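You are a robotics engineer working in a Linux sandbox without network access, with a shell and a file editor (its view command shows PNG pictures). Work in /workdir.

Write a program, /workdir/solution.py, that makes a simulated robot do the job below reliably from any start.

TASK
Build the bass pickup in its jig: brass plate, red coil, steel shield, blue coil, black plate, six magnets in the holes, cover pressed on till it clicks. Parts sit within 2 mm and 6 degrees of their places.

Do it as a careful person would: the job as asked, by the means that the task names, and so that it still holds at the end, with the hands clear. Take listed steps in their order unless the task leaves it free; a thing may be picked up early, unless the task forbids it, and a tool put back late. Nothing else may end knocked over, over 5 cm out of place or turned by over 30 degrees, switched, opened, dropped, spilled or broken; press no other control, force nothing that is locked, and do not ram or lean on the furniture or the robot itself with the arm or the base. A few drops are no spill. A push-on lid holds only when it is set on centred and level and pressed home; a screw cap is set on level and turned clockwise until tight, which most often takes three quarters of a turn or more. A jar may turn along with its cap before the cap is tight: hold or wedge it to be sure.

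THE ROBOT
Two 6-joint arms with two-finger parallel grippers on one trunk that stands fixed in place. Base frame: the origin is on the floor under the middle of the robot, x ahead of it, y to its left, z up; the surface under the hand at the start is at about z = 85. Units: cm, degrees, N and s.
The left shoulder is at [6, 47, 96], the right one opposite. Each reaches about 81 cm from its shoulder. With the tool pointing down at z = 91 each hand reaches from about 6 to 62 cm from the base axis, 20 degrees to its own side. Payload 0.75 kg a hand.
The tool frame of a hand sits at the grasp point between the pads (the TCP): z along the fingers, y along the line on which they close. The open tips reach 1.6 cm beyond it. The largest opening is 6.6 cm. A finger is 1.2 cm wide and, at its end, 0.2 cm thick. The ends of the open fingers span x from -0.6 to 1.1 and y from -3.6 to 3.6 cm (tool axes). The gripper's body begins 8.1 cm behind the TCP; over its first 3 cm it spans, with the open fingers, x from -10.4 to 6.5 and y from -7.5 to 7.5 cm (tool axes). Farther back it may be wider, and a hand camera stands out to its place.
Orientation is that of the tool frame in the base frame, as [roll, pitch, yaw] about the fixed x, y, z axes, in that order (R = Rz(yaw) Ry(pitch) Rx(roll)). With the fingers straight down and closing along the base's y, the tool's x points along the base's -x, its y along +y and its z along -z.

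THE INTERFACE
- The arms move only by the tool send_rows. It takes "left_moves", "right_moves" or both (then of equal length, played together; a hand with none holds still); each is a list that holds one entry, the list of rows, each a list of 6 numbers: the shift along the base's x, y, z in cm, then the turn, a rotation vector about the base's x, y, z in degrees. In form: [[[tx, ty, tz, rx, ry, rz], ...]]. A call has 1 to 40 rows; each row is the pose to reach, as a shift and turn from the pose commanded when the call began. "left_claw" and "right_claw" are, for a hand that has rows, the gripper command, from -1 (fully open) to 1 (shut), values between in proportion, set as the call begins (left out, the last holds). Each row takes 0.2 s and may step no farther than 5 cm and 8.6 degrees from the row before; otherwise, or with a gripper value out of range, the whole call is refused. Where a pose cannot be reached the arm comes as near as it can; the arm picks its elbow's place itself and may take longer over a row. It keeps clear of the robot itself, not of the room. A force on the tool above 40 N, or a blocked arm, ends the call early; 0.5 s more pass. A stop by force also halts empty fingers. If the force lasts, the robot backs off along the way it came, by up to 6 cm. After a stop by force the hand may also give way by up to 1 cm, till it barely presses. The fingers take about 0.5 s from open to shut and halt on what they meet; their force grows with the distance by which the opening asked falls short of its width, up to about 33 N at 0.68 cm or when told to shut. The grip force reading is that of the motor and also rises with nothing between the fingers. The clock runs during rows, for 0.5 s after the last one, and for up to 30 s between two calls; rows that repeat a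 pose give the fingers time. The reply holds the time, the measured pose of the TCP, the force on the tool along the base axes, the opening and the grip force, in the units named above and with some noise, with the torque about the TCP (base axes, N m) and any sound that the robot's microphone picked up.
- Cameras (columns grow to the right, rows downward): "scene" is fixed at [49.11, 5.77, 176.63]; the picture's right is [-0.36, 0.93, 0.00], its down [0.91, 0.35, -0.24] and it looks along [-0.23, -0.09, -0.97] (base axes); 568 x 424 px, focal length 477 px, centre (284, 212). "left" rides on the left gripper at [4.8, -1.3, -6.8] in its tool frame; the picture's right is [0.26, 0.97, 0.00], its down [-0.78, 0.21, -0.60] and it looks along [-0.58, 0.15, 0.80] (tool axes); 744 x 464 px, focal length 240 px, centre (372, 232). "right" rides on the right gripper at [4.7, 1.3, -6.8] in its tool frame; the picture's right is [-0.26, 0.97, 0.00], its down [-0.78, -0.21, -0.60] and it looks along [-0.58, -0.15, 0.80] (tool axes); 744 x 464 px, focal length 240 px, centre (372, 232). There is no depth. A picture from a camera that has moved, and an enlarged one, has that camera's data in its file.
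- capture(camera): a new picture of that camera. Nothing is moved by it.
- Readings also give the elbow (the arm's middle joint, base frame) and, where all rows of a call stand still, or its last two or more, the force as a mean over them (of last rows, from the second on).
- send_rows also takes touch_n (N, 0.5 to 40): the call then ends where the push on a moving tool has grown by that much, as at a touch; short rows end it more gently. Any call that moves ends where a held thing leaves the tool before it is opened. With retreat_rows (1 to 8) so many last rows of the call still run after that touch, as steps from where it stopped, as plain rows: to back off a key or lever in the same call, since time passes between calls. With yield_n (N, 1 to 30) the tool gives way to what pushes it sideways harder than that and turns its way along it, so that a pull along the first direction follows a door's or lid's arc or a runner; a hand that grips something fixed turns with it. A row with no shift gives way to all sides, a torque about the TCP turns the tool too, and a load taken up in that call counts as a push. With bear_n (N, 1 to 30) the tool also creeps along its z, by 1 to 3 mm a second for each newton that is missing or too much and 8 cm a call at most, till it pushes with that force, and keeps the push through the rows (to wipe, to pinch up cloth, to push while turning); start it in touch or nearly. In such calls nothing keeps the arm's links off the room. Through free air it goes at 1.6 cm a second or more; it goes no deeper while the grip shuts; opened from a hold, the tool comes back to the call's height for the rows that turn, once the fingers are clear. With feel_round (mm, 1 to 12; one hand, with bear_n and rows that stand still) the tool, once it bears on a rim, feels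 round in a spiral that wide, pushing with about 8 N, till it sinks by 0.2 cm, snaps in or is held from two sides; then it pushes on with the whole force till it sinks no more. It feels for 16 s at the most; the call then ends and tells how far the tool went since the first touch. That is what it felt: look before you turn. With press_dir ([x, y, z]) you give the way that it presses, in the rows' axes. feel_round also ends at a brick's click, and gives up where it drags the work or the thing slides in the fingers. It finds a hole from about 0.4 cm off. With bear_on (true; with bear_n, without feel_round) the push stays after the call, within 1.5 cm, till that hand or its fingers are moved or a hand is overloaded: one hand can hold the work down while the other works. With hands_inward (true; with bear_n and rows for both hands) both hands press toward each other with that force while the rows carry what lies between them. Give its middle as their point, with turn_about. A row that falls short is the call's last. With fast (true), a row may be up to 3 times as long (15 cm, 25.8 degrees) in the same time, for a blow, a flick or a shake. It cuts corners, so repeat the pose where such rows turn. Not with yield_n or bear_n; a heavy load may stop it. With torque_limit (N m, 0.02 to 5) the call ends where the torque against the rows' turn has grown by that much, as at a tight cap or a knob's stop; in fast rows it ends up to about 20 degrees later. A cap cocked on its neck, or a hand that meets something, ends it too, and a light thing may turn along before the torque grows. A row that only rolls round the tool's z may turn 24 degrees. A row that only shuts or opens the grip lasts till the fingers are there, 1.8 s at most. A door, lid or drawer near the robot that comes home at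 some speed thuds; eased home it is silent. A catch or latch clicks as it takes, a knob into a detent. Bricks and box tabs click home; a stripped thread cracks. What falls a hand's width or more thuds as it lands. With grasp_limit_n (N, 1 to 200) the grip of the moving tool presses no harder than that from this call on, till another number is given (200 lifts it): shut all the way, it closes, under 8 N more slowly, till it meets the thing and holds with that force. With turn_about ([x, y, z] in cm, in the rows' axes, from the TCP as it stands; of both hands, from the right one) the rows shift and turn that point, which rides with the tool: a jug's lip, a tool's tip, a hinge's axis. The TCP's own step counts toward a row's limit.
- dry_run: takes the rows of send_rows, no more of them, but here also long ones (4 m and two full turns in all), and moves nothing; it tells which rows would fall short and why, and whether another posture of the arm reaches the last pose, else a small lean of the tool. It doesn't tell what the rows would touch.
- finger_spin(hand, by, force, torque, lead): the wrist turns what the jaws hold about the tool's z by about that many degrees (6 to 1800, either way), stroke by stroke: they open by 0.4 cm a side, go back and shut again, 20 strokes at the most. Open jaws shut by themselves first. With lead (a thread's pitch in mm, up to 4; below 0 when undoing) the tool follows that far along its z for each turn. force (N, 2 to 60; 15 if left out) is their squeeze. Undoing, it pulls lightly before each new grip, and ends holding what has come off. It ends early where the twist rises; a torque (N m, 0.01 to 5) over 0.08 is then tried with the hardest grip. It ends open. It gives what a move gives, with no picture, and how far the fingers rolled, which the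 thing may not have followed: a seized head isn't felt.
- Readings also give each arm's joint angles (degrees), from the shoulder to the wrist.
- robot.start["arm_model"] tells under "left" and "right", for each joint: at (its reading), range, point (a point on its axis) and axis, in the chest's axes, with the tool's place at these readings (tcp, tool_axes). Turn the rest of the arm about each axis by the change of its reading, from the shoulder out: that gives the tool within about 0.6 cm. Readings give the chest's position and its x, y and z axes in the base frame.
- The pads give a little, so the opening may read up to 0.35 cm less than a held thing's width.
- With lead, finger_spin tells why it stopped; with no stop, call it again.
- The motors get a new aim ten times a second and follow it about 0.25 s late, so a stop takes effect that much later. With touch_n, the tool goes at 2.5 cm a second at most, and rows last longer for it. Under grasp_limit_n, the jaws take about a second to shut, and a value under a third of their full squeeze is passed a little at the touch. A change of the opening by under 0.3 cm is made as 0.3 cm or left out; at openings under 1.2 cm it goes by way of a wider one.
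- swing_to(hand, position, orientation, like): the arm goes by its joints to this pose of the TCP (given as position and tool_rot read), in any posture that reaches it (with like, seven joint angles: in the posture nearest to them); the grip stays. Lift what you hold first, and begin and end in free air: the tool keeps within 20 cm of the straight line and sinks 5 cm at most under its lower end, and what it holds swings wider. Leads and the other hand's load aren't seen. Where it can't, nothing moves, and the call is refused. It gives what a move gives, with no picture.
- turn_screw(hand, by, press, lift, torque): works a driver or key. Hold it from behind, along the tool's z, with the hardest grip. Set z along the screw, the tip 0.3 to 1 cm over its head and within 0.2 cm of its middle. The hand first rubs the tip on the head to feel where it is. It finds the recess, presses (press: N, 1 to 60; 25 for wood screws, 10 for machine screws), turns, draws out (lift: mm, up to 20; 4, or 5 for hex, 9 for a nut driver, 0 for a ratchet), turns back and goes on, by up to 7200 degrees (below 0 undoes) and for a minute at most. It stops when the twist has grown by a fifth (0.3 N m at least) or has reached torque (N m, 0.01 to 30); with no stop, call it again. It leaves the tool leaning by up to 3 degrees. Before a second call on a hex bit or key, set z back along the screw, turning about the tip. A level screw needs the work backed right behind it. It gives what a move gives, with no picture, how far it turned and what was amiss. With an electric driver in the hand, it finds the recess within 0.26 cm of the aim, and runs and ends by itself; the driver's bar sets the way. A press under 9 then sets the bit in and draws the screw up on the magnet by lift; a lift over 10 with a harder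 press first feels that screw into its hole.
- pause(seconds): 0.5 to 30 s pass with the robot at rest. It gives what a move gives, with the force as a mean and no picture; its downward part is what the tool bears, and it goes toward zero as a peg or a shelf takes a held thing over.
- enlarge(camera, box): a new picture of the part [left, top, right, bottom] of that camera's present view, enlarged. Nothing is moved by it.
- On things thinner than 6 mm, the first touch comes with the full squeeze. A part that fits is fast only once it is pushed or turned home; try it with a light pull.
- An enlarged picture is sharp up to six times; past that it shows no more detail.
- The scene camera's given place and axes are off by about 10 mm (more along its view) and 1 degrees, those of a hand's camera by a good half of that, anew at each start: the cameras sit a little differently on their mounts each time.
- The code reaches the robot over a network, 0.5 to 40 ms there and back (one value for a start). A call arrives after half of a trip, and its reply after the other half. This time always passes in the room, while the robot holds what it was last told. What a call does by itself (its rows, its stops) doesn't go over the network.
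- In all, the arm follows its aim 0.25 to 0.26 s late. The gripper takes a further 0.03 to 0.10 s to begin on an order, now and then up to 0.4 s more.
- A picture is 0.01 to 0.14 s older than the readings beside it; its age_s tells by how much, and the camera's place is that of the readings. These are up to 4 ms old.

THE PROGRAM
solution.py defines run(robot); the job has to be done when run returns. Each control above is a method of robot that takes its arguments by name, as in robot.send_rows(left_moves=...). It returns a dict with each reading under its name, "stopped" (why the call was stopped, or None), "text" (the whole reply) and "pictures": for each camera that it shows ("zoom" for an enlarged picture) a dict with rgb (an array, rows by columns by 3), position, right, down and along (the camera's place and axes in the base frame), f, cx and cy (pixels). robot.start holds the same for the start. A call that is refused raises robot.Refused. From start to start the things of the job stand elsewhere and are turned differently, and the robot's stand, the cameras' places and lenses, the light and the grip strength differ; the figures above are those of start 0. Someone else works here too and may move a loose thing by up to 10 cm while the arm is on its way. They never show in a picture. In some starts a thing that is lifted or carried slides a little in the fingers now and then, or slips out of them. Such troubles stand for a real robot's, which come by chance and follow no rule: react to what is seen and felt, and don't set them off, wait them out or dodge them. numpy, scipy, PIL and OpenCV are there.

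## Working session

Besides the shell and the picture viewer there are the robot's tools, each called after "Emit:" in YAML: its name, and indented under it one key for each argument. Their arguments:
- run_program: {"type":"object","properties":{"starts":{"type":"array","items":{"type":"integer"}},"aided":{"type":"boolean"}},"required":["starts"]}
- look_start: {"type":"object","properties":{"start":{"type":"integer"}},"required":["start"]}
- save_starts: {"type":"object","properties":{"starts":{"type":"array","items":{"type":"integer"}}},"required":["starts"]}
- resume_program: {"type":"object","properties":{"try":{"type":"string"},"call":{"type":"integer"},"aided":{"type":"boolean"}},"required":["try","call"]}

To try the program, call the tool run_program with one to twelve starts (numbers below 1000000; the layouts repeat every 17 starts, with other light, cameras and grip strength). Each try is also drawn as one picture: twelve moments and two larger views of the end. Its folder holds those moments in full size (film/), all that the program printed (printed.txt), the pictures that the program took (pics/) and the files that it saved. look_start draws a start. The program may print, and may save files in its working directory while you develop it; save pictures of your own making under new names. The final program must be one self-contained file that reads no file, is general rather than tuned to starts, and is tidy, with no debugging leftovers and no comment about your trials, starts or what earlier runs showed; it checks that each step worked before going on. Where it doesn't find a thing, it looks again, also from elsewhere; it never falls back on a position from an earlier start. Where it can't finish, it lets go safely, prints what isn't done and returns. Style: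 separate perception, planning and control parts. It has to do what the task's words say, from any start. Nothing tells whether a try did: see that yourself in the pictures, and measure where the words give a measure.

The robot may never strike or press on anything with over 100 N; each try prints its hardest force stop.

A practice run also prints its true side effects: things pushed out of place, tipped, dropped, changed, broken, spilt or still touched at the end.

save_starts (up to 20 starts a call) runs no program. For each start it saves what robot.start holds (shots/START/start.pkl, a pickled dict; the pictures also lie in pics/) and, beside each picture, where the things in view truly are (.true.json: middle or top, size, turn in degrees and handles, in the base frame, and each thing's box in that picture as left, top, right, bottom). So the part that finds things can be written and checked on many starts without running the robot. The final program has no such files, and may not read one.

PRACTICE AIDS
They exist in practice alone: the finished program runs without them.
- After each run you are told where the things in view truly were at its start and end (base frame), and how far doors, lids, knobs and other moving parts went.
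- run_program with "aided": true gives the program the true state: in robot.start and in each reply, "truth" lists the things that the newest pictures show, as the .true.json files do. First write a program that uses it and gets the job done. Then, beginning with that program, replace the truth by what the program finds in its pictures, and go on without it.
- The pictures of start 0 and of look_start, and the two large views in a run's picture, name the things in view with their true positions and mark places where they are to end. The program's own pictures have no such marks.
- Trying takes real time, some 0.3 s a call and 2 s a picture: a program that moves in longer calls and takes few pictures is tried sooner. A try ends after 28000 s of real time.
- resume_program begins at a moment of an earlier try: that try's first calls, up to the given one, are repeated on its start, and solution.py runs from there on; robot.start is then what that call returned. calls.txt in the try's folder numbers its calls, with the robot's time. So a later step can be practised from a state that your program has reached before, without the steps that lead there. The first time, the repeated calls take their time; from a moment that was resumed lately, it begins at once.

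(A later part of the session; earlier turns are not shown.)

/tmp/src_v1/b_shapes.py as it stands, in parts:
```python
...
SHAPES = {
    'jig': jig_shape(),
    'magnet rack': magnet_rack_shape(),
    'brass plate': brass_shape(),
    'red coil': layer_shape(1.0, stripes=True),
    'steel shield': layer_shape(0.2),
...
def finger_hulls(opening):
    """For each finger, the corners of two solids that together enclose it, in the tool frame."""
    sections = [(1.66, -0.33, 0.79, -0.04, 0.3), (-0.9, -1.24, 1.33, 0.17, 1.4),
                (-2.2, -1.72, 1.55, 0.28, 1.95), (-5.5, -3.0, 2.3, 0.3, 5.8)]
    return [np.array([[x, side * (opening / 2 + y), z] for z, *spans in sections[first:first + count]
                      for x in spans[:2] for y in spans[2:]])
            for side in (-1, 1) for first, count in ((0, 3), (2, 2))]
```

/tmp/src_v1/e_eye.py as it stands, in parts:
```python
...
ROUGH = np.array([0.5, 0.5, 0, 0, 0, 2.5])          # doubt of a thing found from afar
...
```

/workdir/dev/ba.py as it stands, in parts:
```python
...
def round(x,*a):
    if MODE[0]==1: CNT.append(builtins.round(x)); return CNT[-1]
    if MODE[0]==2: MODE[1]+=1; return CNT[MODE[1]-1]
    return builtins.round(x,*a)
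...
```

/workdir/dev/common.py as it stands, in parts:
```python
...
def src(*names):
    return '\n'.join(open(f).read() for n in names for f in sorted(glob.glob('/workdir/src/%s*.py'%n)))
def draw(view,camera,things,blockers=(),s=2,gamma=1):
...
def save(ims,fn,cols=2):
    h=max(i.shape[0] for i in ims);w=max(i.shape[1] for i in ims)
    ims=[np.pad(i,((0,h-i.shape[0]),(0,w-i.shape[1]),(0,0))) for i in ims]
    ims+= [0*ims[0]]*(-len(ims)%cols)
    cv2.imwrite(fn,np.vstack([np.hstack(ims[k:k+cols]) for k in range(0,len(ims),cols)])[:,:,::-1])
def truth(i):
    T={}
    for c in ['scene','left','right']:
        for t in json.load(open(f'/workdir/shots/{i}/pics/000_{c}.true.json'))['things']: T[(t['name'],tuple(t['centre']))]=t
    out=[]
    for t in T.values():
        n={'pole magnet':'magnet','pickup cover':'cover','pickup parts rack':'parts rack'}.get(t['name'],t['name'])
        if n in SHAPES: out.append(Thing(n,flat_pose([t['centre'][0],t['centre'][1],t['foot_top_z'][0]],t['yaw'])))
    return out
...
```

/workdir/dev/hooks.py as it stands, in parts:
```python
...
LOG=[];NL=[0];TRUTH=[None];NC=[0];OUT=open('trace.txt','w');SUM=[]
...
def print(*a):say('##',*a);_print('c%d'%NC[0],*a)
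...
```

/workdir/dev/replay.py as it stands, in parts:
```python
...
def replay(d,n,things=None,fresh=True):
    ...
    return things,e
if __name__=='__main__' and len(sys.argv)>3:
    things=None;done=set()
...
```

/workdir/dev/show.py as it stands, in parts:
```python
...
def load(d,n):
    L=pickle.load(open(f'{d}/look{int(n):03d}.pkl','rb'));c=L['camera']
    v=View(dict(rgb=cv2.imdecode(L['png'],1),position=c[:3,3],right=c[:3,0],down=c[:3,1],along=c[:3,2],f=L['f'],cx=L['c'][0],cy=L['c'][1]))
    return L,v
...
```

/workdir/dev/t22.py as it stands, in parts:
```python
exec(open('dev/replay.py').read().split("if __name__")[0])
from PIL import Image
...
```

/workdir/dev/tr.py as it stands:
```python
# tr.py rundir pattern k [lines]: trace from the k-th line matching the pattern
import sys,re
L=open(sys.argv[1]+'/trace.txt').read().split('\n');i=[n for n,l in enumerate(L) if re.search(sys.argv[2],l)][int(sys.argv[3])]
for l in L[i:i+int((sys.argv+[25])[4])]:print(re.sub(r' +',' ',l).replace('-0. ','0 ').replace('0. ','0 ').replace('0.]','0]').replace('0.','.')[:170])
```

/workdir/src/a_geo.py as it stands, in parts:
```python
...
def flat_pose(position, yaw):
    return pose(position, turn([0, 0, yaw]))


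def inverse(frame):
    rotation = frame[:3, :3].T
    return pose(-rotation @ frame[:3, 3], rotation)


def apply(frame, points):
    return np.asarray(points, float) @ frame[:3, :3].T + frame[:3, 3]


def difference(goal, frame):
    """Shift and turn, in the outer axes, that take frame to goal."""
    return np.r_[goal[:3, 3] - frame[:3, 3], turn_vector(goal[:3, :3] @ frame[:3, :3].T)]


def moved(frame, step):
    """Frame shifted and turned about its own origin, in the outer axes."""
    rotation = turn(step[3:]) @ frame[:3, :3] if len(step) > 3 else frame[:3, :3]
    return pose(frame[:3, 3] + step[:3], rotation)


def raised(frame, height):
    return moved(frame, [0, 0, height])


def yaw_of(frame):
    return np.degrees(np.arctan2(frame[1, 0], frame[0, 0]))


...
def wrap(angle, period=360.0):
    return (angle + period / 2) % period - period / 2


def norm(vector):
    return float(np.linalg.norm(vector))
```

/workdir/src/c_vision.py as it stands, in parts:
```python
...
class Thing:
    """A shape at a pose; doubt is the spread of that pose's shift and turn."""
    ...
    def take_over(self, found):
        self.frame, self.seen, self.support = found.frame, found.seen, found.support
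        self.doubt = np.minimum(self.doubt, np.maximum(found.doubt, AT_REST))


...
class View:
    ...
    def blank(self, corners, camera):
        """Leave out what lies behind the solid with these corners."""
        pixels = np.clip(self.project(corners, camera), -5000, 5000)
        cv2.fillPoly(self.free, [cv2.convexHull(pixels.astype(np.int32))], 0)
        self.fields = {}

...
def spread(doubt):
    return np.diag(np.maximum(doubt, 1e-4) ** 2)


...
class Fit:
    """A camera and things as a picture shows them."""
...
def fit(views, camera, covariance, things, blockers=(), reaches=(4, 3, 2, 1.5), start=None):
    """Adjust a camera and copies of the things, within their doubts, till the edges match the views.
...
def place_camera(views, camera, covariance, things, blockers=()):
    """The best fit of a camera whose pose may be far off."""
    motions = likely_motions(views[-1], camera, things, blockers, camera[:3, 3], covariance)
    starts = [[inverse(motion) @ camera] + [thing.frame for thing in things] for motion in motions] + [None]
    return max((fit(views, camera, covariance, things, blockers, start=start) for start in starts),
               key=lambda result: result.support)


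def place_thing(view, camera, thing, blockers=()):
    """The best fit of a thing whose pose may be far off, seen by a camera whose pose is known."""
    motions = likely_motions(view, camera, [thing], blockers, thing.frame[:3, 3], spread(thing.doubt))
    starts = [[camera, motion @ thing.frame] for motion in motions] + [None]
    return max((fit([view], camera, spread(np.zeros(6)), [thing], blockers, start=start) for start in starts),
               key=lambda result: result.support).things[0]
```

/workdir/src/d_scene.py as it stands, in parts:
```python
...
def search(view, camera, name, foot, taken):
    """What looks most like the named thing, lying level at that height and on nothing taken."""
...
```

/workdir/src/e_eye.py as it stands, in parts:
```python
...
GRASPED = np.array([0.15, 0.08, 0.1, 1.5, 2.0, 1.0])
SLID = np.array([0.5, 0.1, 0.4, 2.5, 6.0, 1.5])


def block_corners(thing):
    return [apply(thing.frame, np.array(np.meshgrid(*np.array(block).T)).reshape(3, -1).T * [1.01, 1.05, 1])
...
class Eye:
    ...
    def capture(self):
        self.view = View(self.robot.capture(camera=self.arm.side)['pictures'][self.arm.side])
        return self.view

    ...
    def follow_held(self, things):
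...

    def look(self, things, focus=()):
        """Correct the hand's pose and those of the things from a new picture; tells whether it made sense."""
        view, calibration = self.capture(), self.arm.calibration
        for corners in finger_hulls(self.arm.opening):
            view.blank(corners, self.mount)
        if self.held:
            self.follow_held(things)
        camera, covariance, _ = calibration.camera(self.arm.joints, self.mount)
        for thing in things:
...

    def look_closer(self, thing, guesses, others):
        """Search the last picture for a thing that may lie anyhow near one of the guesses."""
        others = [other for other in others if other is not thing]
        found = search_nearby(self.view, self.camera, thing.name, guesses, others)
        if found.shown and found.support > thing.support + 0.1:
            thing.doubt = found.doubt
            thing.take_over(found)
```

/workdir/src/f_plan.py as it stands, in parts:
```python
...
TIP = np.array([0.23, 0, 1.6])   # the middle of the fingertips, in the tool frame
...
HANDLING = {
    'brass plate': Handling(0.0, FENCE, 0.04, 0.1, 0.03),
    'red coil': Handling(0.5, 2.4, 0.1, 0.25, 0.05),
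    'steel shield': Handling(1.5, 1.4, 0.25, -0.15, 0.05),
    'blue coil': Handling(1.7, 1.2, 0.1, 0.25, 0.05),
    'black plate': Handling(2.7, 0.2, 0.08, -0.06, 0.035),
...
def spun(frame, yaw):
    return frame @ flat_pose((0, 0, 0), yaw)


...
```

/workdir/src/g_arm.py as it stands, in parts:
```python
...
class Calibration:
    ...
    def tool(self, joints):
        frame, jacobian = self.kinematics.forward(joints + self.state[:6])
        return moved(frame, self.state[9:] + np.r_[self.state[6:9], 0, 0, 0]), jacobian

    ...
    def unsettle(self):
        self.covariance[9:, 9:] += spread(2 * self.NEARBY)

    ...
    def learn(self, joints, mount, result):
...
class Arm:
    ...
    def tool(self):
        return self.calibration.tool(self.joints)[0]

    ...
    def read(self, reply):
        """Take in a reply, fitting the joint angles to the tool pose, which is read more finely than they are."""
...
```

```bash
cd /workdir && cat > dev/an21.py <<'E'
# per entry attempt: residual before sinking, after sinking, truth
import sys,re,pickle,numpy as np
d=sys.argv[1];L=open(d+'/trace.txt').read().split('\n');pat=sys.argv[2];name=None;prev=''
def sh(l):return re.sub(r' +',' ',l[l.index('['):]).replace('-0. ','0 ').replace('0. ','0 ').replace('0.]','0]').replace('0.','.').replace('[ ','[')
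for i,l in enumerate(L):
    if l.startswith('== take'):
        name=l[8:11];on=re.match(pat,name)
        if on:print(l)
    if name and on and l.startswith('=> enter'):
        j=max(k for k in range(i) if re.match(r'  settle 0.0[356]',L[k]))
        n=int(re.search(r'L(\d+)',L[j-1]).group(1))
        print(' L%d'%n,re.search(r'jig:\S+',L[j-1]+' jig:-').group(0)[4:],re.search(r'held (\S+)',L[j-1]).group(1),re.search(r'n=\d+',L[j]).group(0),sh(L[j]),'sink',sh(L[j+1]),'=>',sh(l))
E
python dev/an21.py runs/019_start53 'bra|red'; python dev/an21.py runs/019_start52 'bra|red'; python dev/an21.py runs/019_start49 red; python dev/an21.py runs/019_start50 'bla|bra'
```

```text
== take brass plate left tilt 0 c23 t=41
 L8 526/89 1018/64 n=7 [.05 -.07 .13 1. .49 -.08]  sink [-.02 .08 -.37 1.95 1.05 -.04] B => [.74 .11] 
 L12 548/83 1024/66 n=7 [-.01 .01 -.01 -.86 -.45 -.08]  sink [-.02 .05 -.28 -.07 .07 .07] B => [.43 .23] 
 L16 522/89 1034/65 n=7 [-.08 -.05 -.01 .3 .27 .43]  sink [-.09 .05 -.35 1.24 .81 .47] B => [.44 .27] 
 L20 516/89 1015/64 n=6 [-.01 .02 .06 .95 .54 .04]  sink [-.02 -.04 -.38 1.69 .96 .08] B => [.72 .15] 
 L24 520/89 1013/62 n=3 [0 .02 .05 .15 -.1 -.12]  sink [-.13 .13 -.41 .87 .43 -.11] B => [.47 .27] 
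 L28 516/88 1016/65 n=7 [-.01 -.04 .07 .49 .2 -.1 ]  sink [.05 .02 -.38 1.43 .75 0 ] B => [.77 .13] 
== take brass plate left tilt 0 c177 t=250
 L39 524/85 1032/68 n=7 [-.03 -.02 -.01 .41 .09 -.48]  sink [-.07 .04 -.15 1.61 .84 -.55] B => [.35 -.05] 
 L43 520/88 1035/63 n=6 [.01 .02 .02 .33 -.07 -.15]  sink [-.07 .06 -.13 1.42 .6 -.14] B => [.35 -.02] 
 L47 522/87 1025/60 n=7 [.05 -.06 .06 .56 .02 .21]  sink [0 .12 -.23 2.42 .99 .23] B => [.46 .07] 
 L51 520/84 1019/61 n=1 [.01 -.02 .04 .64 .83 -.05]  sink [-.07 .1 -.2 1.41 1.32 .05] B => [.44 .06] 
 L55 536/72 1020/65 n=7 [-.04 -.04 .06 1.07 .89 .33]  sink [-.16 .16 -.46 2.23 1.54 .27] B => [.47 -.02] 
 L59 542/78 929/65 n=7 [.06 .07 -.11 -.02 -.18 0 ]  sink [-.05 .11 -.11 1. .29 -.18] B => [.26 -.08] 
== take brass plate left tilt 0 c342 t=472
 L70 533/85 1012/68 n=1 [.02 -.01 -.08 .01 -1.34 .28]  sink [-.01 -.03 -.04 -.04 -1.27 .33]  => [.03 .07] 
== take red coil right tilt 2 c373 t=519
 L76 510/88 1915/89 n=3 [.03 .04 .04 -.5 -.22 -.61]  sink [-.02 -.01 -.5 -.85 -.11 -.5 ] B => [.57 .44] 
 L79 360/88 1910/86 n=1 [-.01 .02 .09 .71 -.05 -.55]  sink [.01 0 -.03 .3 .16 -.06]  => [-.01 .06] 
== take brass plate left tilt 28 c23 t=41
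 L8 504/75 1062/67 n=7 [-.04 0 .1 1.02 .68 .7 ]  sink [-.16 .07 -.33 1.8 1.43 .63] B => [.1 .27] 
 L12 492/71 1047/65 n=7 [-.06 -.01 .02 .64 .71 -.3 ]  sink [-.12 .15 -.26 2.4 1.59 -.98] B => [.51 .07] 
 L16 496/72 1033/71 n=3 [-.02 -.01 0 .46 1.37 -.07]  sink [-.07 .16 -.28 1.8 1.73 -.41] B => [.55 .07] 
 L20 515/73 1023/66 n=3 [.01 -.01 .06 .63 .52 -.07]  sink [-.13 .08 -.23 1.38 .92 -.78] B => [.48 .04] 
 L24 504/73 1050/67 n=4 [.02 -.01 .03 -.61 -.67 .05]  sink [-.04 .09 -.12 .64 0 -.3 ] B => [.33 .01] 
 L28 497/74 1051/66 n=7 [-.02 -.02 .08 .76 .83 .09]  sink [-.07 .13 -.24 2.6 1.41 -.47] B => [.47 .1 ] 
== take brass plate left tilt 26 c173 t=234
 L39 487/77 1077/69 n=4 [0 -.01 -.02 -.55 -.54 .23]  sink [.05 -.04 .03 -.22 -.24 .04]  => [-.03 .02] 
== take red coil right tilt 0 c202 t=280
 L45 550/73 1817/88 n=4 [.03 -.01 .02 -1.14 .61 -.01]  sink [-.04 0 .04 -1.62 1.03 -.17]  => [.28 -.27] 
 L48 532/75 1837/89 n=4 [0 -.04 -.04 .33 -.05 .19]  sink [.05 .03 -.03 .04 .14 -.02]  => [.05 .05] 
== take red coil right tilt 16 c53 t=86
 L14 409/94 1732/91 n=5 [.04 -.02 -.03 -.4 .25 .2 ]  sink [-.01 -.05 -.68 -.9 .48 .29] B => [.77 .6 ] 
 L17 409/94 1730/91 n=5 [0 .01 .01 -.76 .72 .21]  sink [-.03 -.09 -.66 -1.35 1.02 .33] B => [.66 .6 ] 
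 L20 419/90 1707/91 n=3 [.04 .01 .05 .42 .01 -.17]  sink [-.04 .04 -.51 .06 .39 -.24] B => [.53 .5 ] 
 L23 403/95 1720/90 n=6 [.03 -.01 .08 -.07 .24 .07]  sink [-.08 -.2 -.66 -.61 .47 .07] B => [.67 .59] 
 L26 402/95 1712/90 n=2 [.03 .02 .09 .44 .14 .24]  sink [-.09 -.12 -.61 -.44 .58 .21] B => [.65 .59] 
 L29 405/94 1710/90 n=3 [.03 .01 .07 .61 .18 .39]  sink [.01 -.21 -.6 -.04 .51 .39] B => [.62 .6 ] 
== take red coil right tilt 16 c165 t=212
 L39 397/98 1800/91 n=2 [0 .03 -.02 .32 .13 -.52]  sink [.02 .03 .1 -.27 .38 -.17]  => [-.13 -.14] 
== take brass plate left tilt 20 c23 t=44
 L8 542/80 1073/69 n=7 [-.03 .05 -.03 .43 1.2 .62]  sink [-.06 .14 -.18 1.63 1.57 .32] B => [.51 -.01] 
 L12 541/83 1075/71 n=4 [-.02 0 .06 -.01 .06 .14]  sink [-.11 .12 -.14 .61 .33 .03] B => [.19 .11] 
== take black plate right tilt 16 c166 t=228
 L36 443/97 895/82 n=3 [0 -.03 -.05 -.66 .44 -.05]  sink [-.05 -.1 -.3 -1.28 .83 .14] B => [.45 .19] 
 L39 447/98 892/76 n=5 [0 -.01 .03 -.05 .13 -.03]  sink [-.04 -.12 -.2 -.86 .5 .16] B => [.31 .15] 
 L42 441/92 892/81 n=1 [.03 0 .01 -.47 .09 .29]  sink [-.07 -.06 -.23 -1.22 .55 .59] B => [.39 .13] 
 L45 441/92 895/83 n=1 [.01 .01 -.04 -.65 .73 -.06]  sink [-.1 -.17 -.3 -1.3 1.11 .13] B => [.47 .25] 
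 L48 441/96 897/80 n=4 [.01 -.03 0 .72 -.8 .06]  sink [-.02 -.1 -.23 .21 -.51 .2 ] B => [.23 .26] 
 L51 438/94 902/78 n=3 [-.02 -.01 -.08 -.38 .39 .09]  sink [-.03 -.02 -.34 -1.04 .79 .29] B => [.45 .25] 
== take black plate right tilt 16 c268 t=358
== take black plate right tilt 16 c277 t=368
 L63 428/98 890/88 n=7 [-.01 .05 -.01 -.24 .2 -.31]  sink [-.01 -.02 -.02 -.65 .47 -.17]  => [-.01 .06] 
```

```bash
cd /workdir && cat > dev/an22.py <<'E'
exec(open('dev/show.py').read().split("if __name__")[0])
np.set_printoptions(precision=2,suppress=True,linewidth=220)
d=sys.argv[1];J=json.loads('[]')
for n in sys.argv[2:]:
    L=pickle.load(open(f'{d}/look{int(n):03d}.pkl','rb'))
    if not L['held']:continue
    H=L['tool']@L['postheld'];P=dict(L['post']);T={t['name']:t for t in L['truth']};nm=L['held'][0]
    c=apply(H,[0,0,SHAPES[nm].size[2]/2+(1.2 if nm=='brass plate' else 0)])
    print(n,'est held-jig',c-P['jig'][:3,3]-[0,0,-85],'yaw %.1f'%wrap(yaw_of(H)-yaw_of(P['jig']),180),' '.join('%s%s%.1f'%(k[:3],(P[k][:2,3]-P['jig'][:2,3]),wrap(yaw_of(P[k])-yaw_of(P['jig']),180)) for k,l in zip([p[0] for p in L['post']],L['loose']) if not l and k!='jig'),'| true',' '.join('%s%s%d/%s'%(k[:3],T[k]['centre'],T[k]['yaw'],T[k].get('tilt',0)) for k in T if k in SHAPES and abs(T[k]['centre'][0]-P['jig'][0,3])<5 and 'mag' not in k))
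E
python dev/an22.py runs/019_start49 14 15 17 18 20 21 39 40;python dev/an22.py runs/019_start50 36 37 39 40 63 64; python dev/an22.py runs/019_start53 8 9 12 13 20 39 40 43 70 71
```

```text
14 est held-jig [-0.04  0.03 90.21] yaw -0.3 bra[-0.04  0.08]-0.0 | true bra[29.6, 9.0, 87.8]-90/0 red[29.6, 9.2, 90.2]90/0
15 est held-jig [-0.04  0.11 89.88] yaw -0.3 bra[-0.04  0.08]-0.0 | true bra[29.6, 9.0, 87.8]-90/0 red[29.6, 9.3, 89.8]90/1
17 est held-jig [-0.07  0.02 90.17] yaw -0.2 bra[-0.04  0.08]-0.0 | true bra[29.6, 9.0, 87.8]-90/0 red[29.5, 9.2, 90.1]90/1
18 est held-jig [-0.01  0.15 89.83] yaw -0.5 bra[-0.04  0.08]-0.0 | true bra[29.6, 9.0, 87.8]-90/0 red[29.6, 9.3, 89.8]89/1
20 est held-jig [-0.16 -0.07 89.84] yaw 0.1 bra[-0.04  0.08]-0.0 | true bra[29.6, 9.0, 87.8]-90/0 red[29.4, 9.1, 89.8]90/1
21 est held-jig [-0.01 -0.03 89.71] yaw 0.1 bra[-0.05  0.07]-0.0 | true bra[29.6, 9.0, 87.8]-90/0 red[29.6, 9.1, 89.7]90/1
39 est held-jig [ 0.03  0.07 90.18] yaw 0.5 bra[0.   0.04]0.2 | true bra[29.6, 9.0, 87.8]-90/0 red[29.6, 9.1, 90.1]90/1
40 est held-jig [-0.01  0.   89.06] yaw 0.4 bra[0.   0.04]0.2 | true bra[29.6, 9.0, 87.8]-90/0 red[29.6, 9.0, 89.0]90/0
36 est held-jig [-0.03 -0.15 89.8 ] yaw 0.0 bra[-0.02  0.04]-0.1 red[-0.02 -0.05]-0.1 ste[-0.04  0.02]-0.1 blu[-0.01 -0.06]0.0 | true bra[34.6, 4.0, 87.8]-90/0 red[34.6, 4.0, 87.4]90/0 ste[34.6, 4.0, 88.0]90/0 blu[34.6, 4.0, 88.6]-90/0 bla[34.6, 3.8, 89.8]90/1
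37 est held-jig [ 0.01  0.07 89.6 ] yaw -0.0 bra[-0.01  0.04]-0.1 red[-0.02 -0.05]-0.1 ste[-0.04  0.02]-0.1 blu[-0.04 -0.12]-0.0 | true bra[34.6, 4.0, 87.8]-90/0 red[34.6, 4.0, 87.4]90/0 ste[34.6, 4.0, 88.0]90/0 blu[34.6, 4.0, 88.6]-90/0 bla[34.6, 4.0, 89.6]90/2
39 est held-jig [-0.07 -0.2  89.93] yaw -0.0 bra[-0.02  0.04]-0.1 red[-0.02 -0.05]-0.1 ste[-0.04  0.02]-0.1 blu[-0.05 -0.11]-0.1 | true bra[34.6, 4.0, 87.8]-90/0 red[34.6, 4.0, 87.4]90/0 ste[34.6, 4.0, 88.0]90/0 blu[34.6, 4.0, 88.6]-90/0 bla[34.5, 3.8, 89.9]90/1
40 est held-jig [-0.03  0.02 89.51] yaw -0.2 bra[0.01 0.04]-0.1 red[-0.02 -0.05]-0.1 ste[-0.04  0.02]-0.1 blu[-0.03 -0.12]-0.0 | true bra[34.6, 4.0, 87.8]-90/0 red[34.6, 4.0, 87.4]90/0 ste[34.6, 4.0, 88.0]90/0 blu[34.6, 4.0, 88.6]-90/0 bla[34.6, 3.9, 89.5]90/1
63 est held-jig [ 0.02  0.03 89.77] yaw 0.4 bra[0.02 0.04]-0.1 red[-0.02 -0.05]-0.1 ste[-0.04  0.02]-0.1 blu[0.04 0.06]0.0 | true bra[34.6, 4.0, 87.8]-90/0 red[34.6, 4.0, 87.4]90/0 ste[34.6, 4.0, 88.0]90/0 blu[34.6, 4.0, 88.6]-90/0 bla[34.6, 4.0, 89.8]90/0
64 est held-jig [ 0.03  0.09 89.3 ] yaw 0.1 bra[0.02 0.04]-0.1 red[-0.02 -0.05]-0.1 ste[-0.04  0.02]-0.1 blu[0.04 0.06]0.0 | true bra[34.6, 4.0, 87.8]-90/0 red[34.6, 4.0, 87.4]90/0 ste[34.6, 4.0, 88.0]90/0 blu[34.6, 4.0, 88.6]-90/0 bla[34.6, 4.1, 89.3]90/1
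8 est held-jig [-0.   -0.02 88.84] yaw 0.2  | true bra[29.6, 4.0, 88.8]-90/1
9 est held-jig [-0.03 -0.05 88.24] yaw 0.3  | true bra[29.6, 3.9, 88.2]-90/2
12 est held-jig [-0.11  0.05 88.76] yaw 0.2  | true bra[29.5, 4.1, 88.7]-90/1
13 est held-jig [-0.   -0.02 88.17] yaw -0.0  | true bra[29.6, 4.0, 88.1]-90/0
20 est held-jig [-0.09 -0.04 88.87] yaw 0.2  | true bra[29.5, 4.0, 88.8]-90/1
39 est held-jig [ 0.01 -0.   89.06] yaw 0.5  | true bra[29.6, 4.0, 89.0]-89/1
40 est held-jig [ 0.01 -0.02 88.04] yaw 0.4  | true bra[29.6, 4.0, 88.0]-90/1
43 est held-jig [ 0.02 -0.   88.81] yaw 0.3  | true bra[29.6, 4.0, 88.8]-90/0
70 est held-jig [ 0.01  0.04 88.83] yaw 0.0  | true bra[29.6, 4.0, 88.8]-90/1
71 est held-jig [ 0.03 -0.03 87.94] yaw -0.3  | true bra[29.6, 4.0, 87.9]-90/1
```

```bash
cd /workdir && python dev/tr.py runs/019_start49 '== take red' 0 14; python dev/show.py runs/019_start49 13 14 38 39 crop=240,0,520,340 s=2 cols=4 && python - <<'E'
import cv2
a=cv2.imread('dev/a.png');cv2.imwrite('dev/a.png',cv2.resize(a,None,fx=.85,fy=.85,interpolation=cv2.INTER_AREA))
E
```

```text
== take red coil right tilt 16 c53 t=86
 L11 c55 r ok=1 d=[ .09 -.12 -.03 .27 .18 0 ] red:1690/87 moved [ .03 -.05 0 0 0 .13]
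 settle .25 n=1 [-.16 .15 -.17 .01 .09 -.17] 
 L12 c58 r ok=1 d=[ .03 0 0 -.14 -.05 -.01] red:1920/90 moved [-.01 0 0 0 0 .01]
 settle .15 n=1 [ .09 -.08 -.05 .07 .04 .04] 
 sink n=1 [ .05 -.01 .04 .05 .04 -.05] 
 sink n=2 [ .03 .06 .19 .13 .06 -.2 ] 
 shut: opening 2.59 force 3.7
== insert c64 t=101
 L13 c66 r ok=1 d=[ .06 -.26 -.04 -.26 .11 .15] jig:330/95 held 1730/89 [-.06 -.05 .03 -.29 -.14 -.19]
 settle .25 n=2 [ .01 .03 .2 -.08 -.04 .21] 
 settle .15 n=1 [-.01 .05 .04 -.15 .04 .35] 
 L14 c70 r ok=1 d=[ .01 .01 .01 -.07 .02 .1 ] jig:409/94 held 1732/91 [ .01 0 0 .02 0 -.02]
 settle .05 n=5 [ .04 -.02 -.03 -.4 .25 .2 ] 
```

View /workdir/dev/a.png

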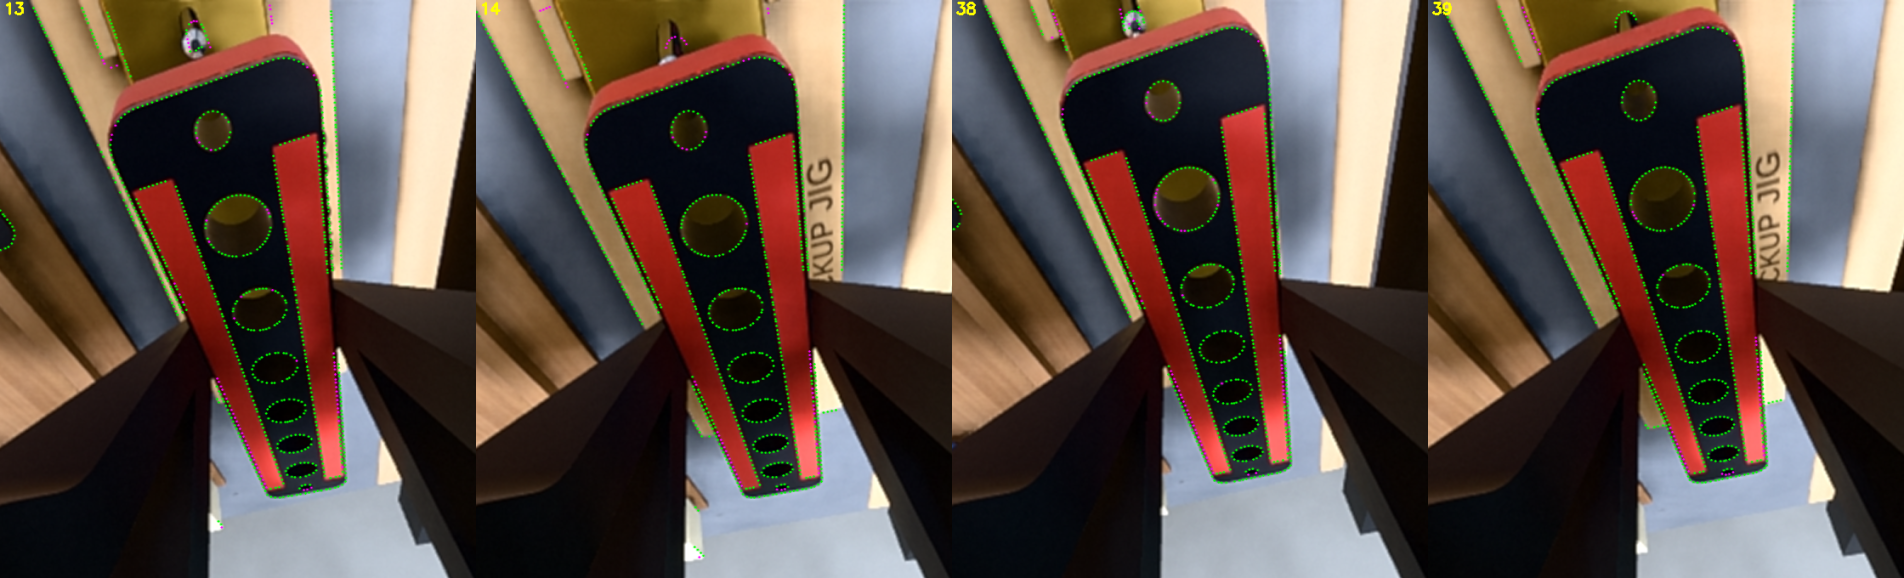

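```bash
cd /workdir && cat > dev/an23.py <<'E'
exec(open('dev/show.py').read().split("if __name__")[0]);exec(src('f'))
np.set_printoptions(precision=2,suppress=True,linewidth=220)
d=sys.argv[1];LOG=pickle.load(open(d+'/log.pkl','rb'));tr=open(d+'/trace.txt').read();import re
for n in range(int(sys.argv[2]),int(sys.argv[3])+1):
    L=pickle.load(open(f'{d}/look{int(n):03d}.pkl','rb'))
    if not L['held']:continue
    H=L['tool']@L['postheld'];P=dict(L['post']);T={t['name']:t for t in L['truth']};nm=L['held'][0]
    S=raised(P['jig'],1.4);S=spun(S,180*(abs(wrap(yaw_of(H)-yaw_of(S)))>90));R=inverse(S)@H
    if R[2,3]>.7:continue
    c=int(re.search(r'L%d c(\d+)'%n,tr).group(1));e=[l for l in LOG if l['c']<c][-1]
    C=apply(R,[[6.6,1.7,0],[6.6,-1.7,0],[-6.6,1.7,0],[-6.6,-1.7,0]])
    print(n,'far xy',C[:2,:2].mean(0)-[6.6,0],'z',C[:2,2],'near xy',C[2:,:2].mean(0)+[6.6,0],'z',C[2:,2],'true',T[nm]['centre'][:2],np.array(T[nm]['foot_top_z'])-[86.4,89.3],T[nm].get('tilt'),'F',e['f'],'lead',e['lead'])
E
python dev/an23.py runs/019_start53 8 30; python dev/an23.py runs/019_start53 39 62;python dev/an23.py runs/019_start53 70 71
```

```text
9 far xy [0.08 0.03] z [0.55 0.51] near xy [ 0.08 -0.04] z [0.27 0.22] true [29.6, 3.9] [0.2 0.5] 2 F [8.4, -12.7, 11.3] lead [-0.15  0.9   0.33  0.08 -0.13 -0.15]
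10 far xy [0.19 0.13] z [0.82 0.73] near xy [0.21 0.01] z [0.2 0.1] true [29.6, 3.9] [0.  0.8] 3 F [7.9, -14.6, 19.0] lead [-0.14  0.9   0.33  0.05 -0.13 -0.15]
13 far xy [ 0.02 -0.01] z [0.3 0.3] near xy [ 0.02 -0.  ] z [0.34 0.33] true [29.6, 4.0] [0.3 0.3] 0 F [8.0, -15.3, 11.9] lead [-0.15  0.9   0.33  0.1  -0.13 -0.07]
14 far xy [-0.    0.03] z [0.48 0.46] near xy [-0.    0.01] z [0.28 0.26] true [29.6, 4.0] [0.2 0.5] 1 F [7.9, -10.2, 19.1] lead [ 0.15  0.9   0.33  0.1  -0.13  0.18]
17 far xy [-0.02  0.01] z [0.35 0.29] near xy [-0.02  0.11] z [0.42 0.36] true [29.6, 4.0] [0.2 0.4] 1 F [11.2, -15.7, 7.3] lead [ 0.15  0.14  0.33  0.1  -0.13  0.18]
18 far xy [ 0.06 -0.07] z [0.52 0.45] near xy [0.06 0.02] z [0.35 0.27] true [29.5, 4.0] [0.2 0.5] 2 F [5.0, -10.8, 14.8] lead [-0.15  0.9   0.33  0.03 -0.13 -0.18]
21 far xy [-0.03 -0.07] z [0.62 0.56] near xy [-0.02 -0.06] z [0.28 0.22] true [29.5, 4.1] [0.2 0.6] 2 F [9.5, -13.0, 11.4] lead [ 0.15  0.9   0.33  0.04 -0.13  0.14]
22 far xy [ 0.02 -0.07] z [0.81 0.71] near xy [ 0.04 -0.05] z [0.24 0.14] true [29.5, 4.0] [0.1 0.8] 3 F [6.9, -8.0, 20.1] lead [ 0.15  0.9   0.33  0.06 -0.13  0.09]
25 far xy [0.2  0.16] z [0.49 0.45] near xy [0.2  0.12] z [0.46 0.42] true [29.7, 3.8] [0.3 0.5] 1 F [7.6, -10.8, 14.4] lead [ 0.15  0.9   0.33  0.1  -0.13  0.09]
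26 far xy [ 0.07 -0.  ] z [0.53 0.48] near xy [0.07 0.  ] z [0.34 0.28] true [29.6, 4.0] [0.2 0.5] 2 F [4.1, -7.5, 22.1] lead [-0.15  0.9   0.33  0.   -0.13 -0.18]
29 far xy [-0.  0.] z [0.62 0.58] near xy [0.   0.01] z [0.28 0.24] true [29.6, 4.0] [0.2 0.6] 2 F [8.3, -14.9, 8.3] lead [-0.15  0.59  0.33  0.04 -0.13 -0.18]
30 far xy [0.04 0.03] z [0.85 0.77] near xy [0.06 0.02] z [0.21 0.13] true [29.6, 4.0] [0.1 0.8] 3 F [5.2, -10.9, 17.8] lead [-0.15  0.9   0.33  0.08 -0.13 -0.18]
40 far xy [0.05 0.08] z [0.38 0.33] near xy [ 0.06 -0.02] z [0.05 0.  ] true [29.6, 4.0] [0.  0.3] 1 F [8.1, -10.4, 13.9] lead [ 0.15  0.79  0.33  0.1  -0.13  0.07]
41 far xy [0.07 0.07] z [0.42 0.36] near xy [0.08 0.01] z [ 0.02 -0.04] true [29.6, 4.0] [0.  0.3] 1 F [7.8, -7.1, 16.8] lead [ 0.14  0.9   0.33  0.1  -0.13  0.03]
44 far xy [0.01 0.03] z [0.34 0.31] near xy [ 0.02 -0.  ] z [0.04 0.01] true [29.6, 4.0] [0.  0.3] 1 F [7.8, -10.4, 14.7] lead [ 0.15  0.9   0.33  0.08 -0.13  0.01]
45 far xy [0.02 0.03] z [0.42 0.37] near xy [ 0.02 -0.01] z [ 0.05 -0.  ] true [29.6, 4.0] [0.  0.4] 2 F [6.8, -6.7, 20.0] lead [ 0.15  0.9   0.33  0.1  -0.13 -0.11]
48 far xy [ 0.03 -0.06] z [0.48 0.43] near xy [ 0.04 -0.01] z [0.11 0.06] true [29.6, 4.0] [0.  0.4] 2 F [6.5, -11.6, 14.1] lead [-0.15  0.9   0.33 -0.02 -0.13 -0.18]
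49 far xy [-0.02  0.09] z [0.58 0.42] near xy [-0.02  0.01] z [0.18 0.03] true [29.6, 4.1] [0.  0.4] 2 F [-0.3, -2.4, 13.3] lead [-0.15  0.9   0.33 -0.1  -0.13 -0.18]
52 far xy [ 0.12 -0.03] z [0.47 0.39] near xy [ 0.12 -0.  ] z [0.11 0.04] true [29.6, 3.9] [0.  0.4] 2 F [5.2, -5.3, 19.9] lead [ 0.15  0.9   0.33  0.1  -0.13  0.06]
53 far xy [ 0.11 -0.01] z [0.53 0.42] near xy [ 0.12 -0.03] z [0.16 0.05] true [29.6, 3.9] [0.  0.5] 2 F [2.5, 0.8, 22.3] lead [ 0.15  0.9   0.33  0.1  -0.13  0.  ]
56 far xy [0.26 0.13] z [0.57 0.44] near xy [0.27 0.26] z [0.35 0.23] true [29.8, 3.8] [0.3 0.5] 2 F [8.4, -10.0, 12.6] lead [ 0.15  0.9   0.33  0.05 -0.13  0.15]
57 far xy [ 0.24 -0.12] z [0.57 0.44] near xy [0.25 0.01] z [ 0.09 -0.04] true [29.5, 3.8] [0.  0.6] 3 F [6.4, -15.3, 15.2] lead [-0.15  0.9   0.33  0.1  -0.13 -0.18]
60 far xy [0.03 0.18] z [0.32 0.26] near xy [0.04 0.05] z [ 0.02 -0.04] true [29.7, 4.0] [0.  0.4] 2 F [7.7, -10.8, 16.9] lead [-0.15  0.9   0.33  0.1  -0.13 -0.18]
61 far xy [0.05 0.23] z [0.35 0.26] near xy [0.05 0.04] z [ 0.01 -0.08] true [29.7, 4.0] [0.  0.5] 2 F [5.5, -5.2, 21.2] lead [ 0.15  0.9   0.33  0.1  -0.13 -0.02]
71 far xy [ 0.02 -0.03] z [0.03 0.1 ] near xy [0.02 0.03] z [0.07 0.14] true [29.6, 4.0] [0.  0.1] 1 F [2.6, -1.4, 7.4] lead [ 0.1   0.9   0.33  0.03 -0.13  0.09]
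```

```bash
cd /workdir && cat > dev/an24.py <<'E'
exec(open('dev/show.py').read().split("if __name__")[0]);exec(src('f'))
np.set_printoptions(precision=2,suppress=True,linewidth=220)
import re
for d in sys.argv[1:]:
  tr=open(d+'/trace.txt').read().split('\n');out=[]
  for i,l in enumerate(tr):
    if l.startswith('== take'):nm=l[8:11];first=True
    if l.startswith('  shut') and nm=='bra':out.append('| sunk %.2f'%float(tr[i-1].split('[')[1].split()[2]))
    if l.startswith('=> enter') and nm=='bra':
        n=int(re.search(r'L(\d+)',tr[i-1]).group(1));L=pickle.load(open(f'{d}/look{n:03d}.pkl','rb'))
        tip=apply(inverse(L['postheld']),TIP);H=L['tool']@L['postheld']
        low=min(apply(L['tool'],TIP+[s*.48,0,0])[2] for s in(-1,1))-86.4
        out.append('%.2f/%.2f'%(tip[2],low))
  print(d[-9:],*out)
E
python dev/an24.py runs/019_start4[789] runs/019_start5* runs/017_* runs/018_start36
```

```text
9_start47 | sunk 0.00 0.32/0.17
9_start48 | sunk -0.04 0.45/0.24
9_start49 | sunk -0.02 0.14/0.13
9_start50 | sunk 0.14 0.15/0.19 0.14/0.14
9_start51 | sunk 0.11 0.16/0.10 0.27/0.12
9_start52 | sunk 0.14 0.18/0.18 0.18/0.19 0.17/0.18 0.18/0.15 0.20/0.12 0.15/0.16 | sunk 0.01 0.30/0.14
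9_start53 | sunk 0.16 -0.20/0.16 -0.21/0.12 -0.20/0.15 -0.20/0.16 -0.22/0.13 -0.21/0.15 | sunk 0.13 0.03/0.13 0.02/0.13 -0.03/0.16 -0.00/0.18 0.05/0.18 0.11/0.13 | sunk 0.05 -0.02/0.07
7_start14 | sunk 0.01 0.30/0.15
7_start18 | sunk -0.00 0.30/0.49 0.46/0.15
7_start27 | sunk -0.02 0.44/0.17
17_start8 | sunk 0.05 0.12/0.10
8_start36 | sunk -0.04 0.34/0.34
```

```bash
cd /workdir && cat > dev/an25.py <<'E'
exec(open('dev/show.py').read().split("if __name__")[0]);exec(src('f'))
np.set_printoptions(precision=2,suppress=True,linewidth=220)
import re,collections
R=collections.defaultdict(list)
for d in sys.argv[1:]:
  tr=open(d+'/trace.txt').read().split('\n');first=False
  for i,l in enumerate(tr):
    if l.startswith('== take'):nm=l[8:11];tilt=int(re.search(r'tilt (\d+)',l).group(1))
    if l.startswith('  shut'):first=True;sunk=float(tr[i-1].split('[')[1].split()[2])
    if first and re.match(r'  settle 0.0[356]',l):
        first=False
        n=int(re.search(r'L(\d+)',tr[i-1]).group(1));L=pickle.load(open(f'{d}/look{n:03d}.pkl','rb'))
        low=min(apply(inverse(L['postheld']),TIP+[s*.48,0,0])[2] for s in(-1,1))
        R[nm].append((low-HANDLING[L['held'][0]].tips,sunk,tilt))
for k,v in R.items():
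    v=np.array(v);print(k,len(v),'err mean %.2f sd %.2f'%(v[:,0].mean(),v[:,0].std()),'range',v[:,0].min().round(2),v[:,0].max().round(2),'| sunk mean %.2f sd %.2f'%(v[:,1].mean(),v[:,1].std()),v[:,1].max(),'| resid %.2f sd %.2f'%((v[:,0]+v[:,1]).mean(),(v[:,0]+v[:,1]).std()))
print(np.array(R['bra']).T)
E
python dev/an25.py runs/019_start4[789] runs/019_start5* runs/017_* runs/018_start36
```

```text
bra 15 err mean -0.05 sd 0.12 range -0.3 0.22 | sunk mean 0.05 sd 0.07 0.16 | resid -0.00 sd 0.07
red 13 err mean -0.09 sd 0.12 range -0.3 0.25 | sunk mean 0.05 sd 0.14 0.29 | resid -0.04 sd 0.03
ste 14 err mean -0.04 sd 0.06 range -0.21 0.05 | sunk mean 0.05 sd 0.08 0.27 | resid 0.02 sd 0.04
blu 12 err mean -0.08 sd 0.08 range -0.19 0.06 | sunk mean 0.04 sd 0.08 0.19 | resid -0.04 sd 0.04
bla 13 err mean -0.07 sd 0.08 range -0.29 0.01 | sunk mean 0.02 sd 0.06 0.16 | resid -0.05 sd 0.06
mag 67 err mean -0.09 sd 0.07 range -0.41 0.02 | sunk mean 0.04 sd 0.07 0.3 | resid -0.04 sd 0.03
cov 11 err mean -0.04 sd 0.05 range -0.11 0.06 | sunk mean 0.05 sd 0.05 0.12 | resid 0.01 sd 0.06
[[-0.    0.07  0.02 -0.1  -0.16 -0.15 -0.   -0.3  -0.09 -0.12 -0.03  0.    0.03 -0.11  0.22]
 [ 0.   -0.04 -0.02  0.14  0.11  0.14  0.01  0.16  0.13  0.05  0.01 -0.   -0.02  0.05 -0.04]
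 [28.   28.    0.   20.   16.   28.   26.    0.    0.    0.   28.   28.   38.   10.    0.  ]]
```

```bash
cd /workdir && cat > dev/an26.py <<'E'
# single-step replay of the entry looks: estimated minus true offset of the held thing from the stack
exec(open('dev/replay.py').read().split("if __name__=='__main__' and len(sys.argv)>3")[0])
import re,io,contextlib,collections
R=collections.defaultdict(list);rigid='rigid' in sys.argv
for d in [a for a in sys.argv[1:] if '/' in a]:
  tr=open(d+'/trace.txt').read().split('\n')
  for i,l in enumerate(tr):
    if re.match(r'  settle 0.0[356]',l) and tr[i-1].startswith('  L'):
        n=int(re.search(r'L(\d+)',tr[i-1]).group(1));L=pickle.load(open(f'{d}/look{n:03d}.pkl','rb'));nm=L['held'][0]
        if nm in('brass plate',):continue
        T=L['truth'];st=[t for t in T if t['name'] in SHAPES and t['name']!=nm and t['name'] in [x[0] for x,lo in zip(L['things'],L['loose']) if not lo]]
        if not st:continue
        c=np.mean([t['centre'][:2] for t in st],0);tn={'magnet':'pole magnet','cover':'pickup cover'}.get(nm,nm)
        th=max((t for t in T if t['name']==tn),key=lambda t:t['centre'][2]);true=np.array(th['centre'][:2])-c
        things=[Thing(*t) for t in L['things']]
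        for t,lo in zip(things,L['loose']):t.loose=lo
        lay=[t for t in things if not t.loose and t.name not in('jig','magnet')]
        if rigid:
            m=np.mean([t.frame[:2,3] for t in lay],0);y=np.mean([wrap(yaw_of(t.frame)-yaw_of(lay[0].frame),180) for t in lay])+yaw_of(lay[0].frame)
            for t in lay:t.frame=flat_pose([*m,t.frame[2,3]],y);t.doubt=np.zeros(6)
        with contextlib.redirect_stdout(io.StringIO()):things,e=replay(d,n,things)
        def err(H,top,jig):
            r=np.r_[apply(H,[0,0,SHAPES[nm].size[2]/2])[:2]-top[:2,3]-true,0];return (jig[:3,:3].T@r)[:2]
        P=dict(L['post']);old=err(L['tool']@L['postheld'],P[lay[-1].name],P['jig']);new=err(e.arm.tool@e.held.frame,lay[-1].frame,P['jig'])
        R[nm].append(np.r_[old,new])
        if max(norm(old),norm(new))>.14:print(d[-2:],n,nm[:3],old,new)
for k,v in R.items():v=np.array(v);print(k,len(v),'rms old',np.sqrt((v**2).mean(0))[:2].round(3).tolist(),'new',np.sqrt((v**2).mean(0))[2:].round(3).tolist())
E
python - <<'E'
p='src/e_eye.py';s=open(p).read()
a=s.index('    def look(self');b=s.index('    def look_closer')
s=s[:a]+'''    def find_camera(self, things):
        """Fit the camera to the things as a whole, searching wider if they do not bear it out."""
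        calibration, joints = self.arm.calibration, self.arm.joints
        result = place_camera([self.view], *calibration.camera(joints, self.mount)[:2], things)
        if result.support < 0.7:
            calibration.unsettle()
            wider = place_camera([self.view], *calibration.camera(joints, self.mount)[:2], things)
            result = wider if wider.support > result.support + 0.05 else result
        return result

    def anchor(self, result, things):
        """The loose things may all have been dragged along; the jig and what is built in it then tell better."""
        work = Fit(result.camera, result.covariance, [found for found in result.things if not found.loose])
        if work.seen < 150:
            return
        loose = [found for found in result.things if found.loose]
        anchored = place_camera([self.view], result.camera, spread(DRAGGED), work.things, loose)
        if anchored.support > work.support + 0.03 and norm(difference(anchored.camera, result.camera)[:3]) > 0.06:
            self.arm.calibration.unsettle()
            for thing, found in zip(things, result.things):
                if thing.loose:
                    thing.doubt = np.maximum(thing.doubt, ROUGH / 3)
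                    found.frame = anchored.camera @ inverse(result.camera) @ found.frame
            result.camera = anchored.camera

    def look(self, things, focus=()):
        """Correct the hand's pose and those of the things from a new picture; tells whether it made sense."""
        view, calibration = self.capture(), self.arm.calibration
        for corners in finger_hulls(self.arm.opening):
            view.blank(corners, self.mount)
        if self.held:
            self.follow_held(things)
        for thing in things:
            thing.seen = thing.support = 0.0
        near = [thing for thing in things if norm(thing.frame[:2, 3] - self.camera[:2, 3]) < 30]
        if not near:
            return False
        result = self.find_camera(near)
        self.anchor(result, near)
        start = [result.camera] + [thing.frame for thing in result.things]
        for number, (thing, found) in enumerate(zip(near, result.things)):
            others = [other for other in result.things if other is not found]
            if found.seen > 30 and thing in focus:
                again = place_thing(view, result.camera, thing, others)
                found = max(found, again, key=lambda option: option.support)
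            if found.seen > 60 and found.support < 0.8 and thing.loose:
                again = place_thing(view, result.camera, Thing(thing.name, found.frame, ROUGH * 1.3), others)
                if again.support > max(0.6, found.support + 0.1) and again.seen > 0.7 * found.seen:
                    found, thing.frame, thing.doubt = again, again.frame, np.maximum(thing.doubt, ROUGH)
            start[number + 1] = found.frame
        camera, covariance, _ = calibration.camera(self.arm.joints, self.mount)
        result = fit([view], camera, covariance, near, reaches=(3, 2, 1.5), start=start)
        for thing, found in zip(near, result.things):
            thing.seen, thing.support = found.seen, found.support
        if sum(thing.seen * thing.support for thing in near if thing.shown) < max(80, 0.3 * result.seen):
            return False
        calibration.learn(self.arm.joints, self.mount, result)
        for thing, found in zip(near, result.things):
            if thing.shown:
                thing.take_over(found)
        return True

'''+s[b:]
s=s.replace('''SLID = np.array([0.5, 0.1, 0.4, 2.5, 6.0, 1.5])
''','''SLID = np.array([0.5, 0.1, 0.4, 2.5, 6.0, 1.5])
# The doubt of a camera that was placed by things on a rack, in the base's axes.
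DRAGGED = np.array([0.15, 0.15, 0.03, 0.1, 0.1, 0.2])
''')
open(p,'w').write(s)
E
time python dev/an26.py runs/019_start49 runs/019_start50 runs/019_start47 runs/019_start52 rigid
```

```text
49 14 red [-0.25 -0.01] [-0.24 -0.01]
49 17 red [-0.26 -0.08] [-0.25 -0.08]
49 20 red [-0.25 -0.08] [-0.24 -0.08]
49 23 red [-0.2  -0.06] [-0.18 -0.06]
49 26 red [-0.22  0.02] [-0.21  0.02]
49 29 red [-0.16  0.03] [-0.04  0.01]
49 31 red [-0.18  0.01] [-0.18  0.01]
50 42 bla [ 0.18 -0.06] [ 0.08 -0.03]
50 45 bla [ 0.24 -0.08] [ 0.11 -0.04]
50 48 bla [0.15 0.02] [0.06 0.04]
50 51 bla [ 0.19 -0.01] [0.09 0.  ]
50 53 bla [ 0.2  -0.14] [ 0.12 -0.13]
52 108 cov [-0.16 -0.01] [-0.11  0.02]
red coil 12 rms old [0.175, 0.047] new [0.163, 0.05]
steel shield 4 rms old [0.046, 0.046] new [0.056, 0.046]
blue coil 4 rms old [0.028, 0.057] new [0.037, 0.033]
black plate 12 rms old [0.14, 0.061] new [0.08, 0.049]
magnet 25 rms old [0.04, 0.049] new [0.038, 0.049]
cover 4 rms old [0.099, 0.033] new [0.062, 0.016]
real	0m33.494s
user	0m57.566s
sys	0m0.795s
```

```bash
cd /workdir && cat > dev/t24.py <<'E'
exec(open('dev/replay.py').read().split("if __name__=='__main__' and len(sys.argv)>3")[0])
ims=[]
for n in (13,14):
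    things,e=replay('runs/019_start49',n);v=e.view;work=[t for t in things if not t.loose]
    for t in work:t.doubt=np.zeros(6)
    for dy in (-.3,-.2,-.1,0,.1,.2,.3):
        r=fit([v],moved(e.camera,[0,dy,0]),spread([.05,.02,.02,.05,.05,.05]),work,reaches=(2,1.5,1.5));print('  ',dy,['%d/%d'%(t.seen,100*t.support) for t in r.things],difference(r.camera,e.camera))
    ims.append(draw(v,e.camera,things,s=2)[:800,100:1200])
save(ims,'dev/a.png',2)
E
python dev/t24.py
```

```text
13 True 0.5s jig:330/95 bla:747/96 bra:113/63
   -0.3 ['342/88', '53/61'] [-0.  -0.3 -0.  -0.   0.  -0. ]
   -0.2 ['333/89', '60/55'] [-0.  -0.2 -0.  -0.   0.  -0. ]
   -0.1 ['333/94', '72/66'] [-0.  -0.1 -0.  -0.   0.  -0. ]
   0 ['330/95', '111/70'] [ 0. -0. -0. -0.  0. -0.]
   0.1 ['331/96', '189/31'] [-0.    0.11 -0.    0.01 -0.   -0.  ]
   0.2 ['328/99', '240/37'] [ 0.    0.2  -0.   -0.01  0.   -0.  ]
   0.3 ['326/97', '313/24'] [ 0.   0.3 -0.  -0.  -0.  -0. ]
14 True 0.3s jig:408/95 bla:835/93
   -0.3 ['423/72', '19/75'] [-0.   -0.3  -0.   -0.01  0.    0.01]
   -0.2 ['418/78', '23/65'] [-0.   -0.2  -0.   -0.01  0.    0.  ]
   -0.1 ['414/86', '50/50'] [ 0.   -0.1  -0.   -0.    0.    0.01]
   0 ['408/95', '57/33'] [ 0.  0. -0. -0.  0.  0.]
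   0.1 ['408/95', '68/36'] [ 0.    0.1  -0.   -0.01 -0.    0.01]
   0.2 ['406/91', '79/39'] [ 0.    0.2  -0.   -0.01  0.    0.01]
   0.3 ['402/84', '98/35'] [ 0.    0.3  -0.   -0.01  0.    0.  ]
```

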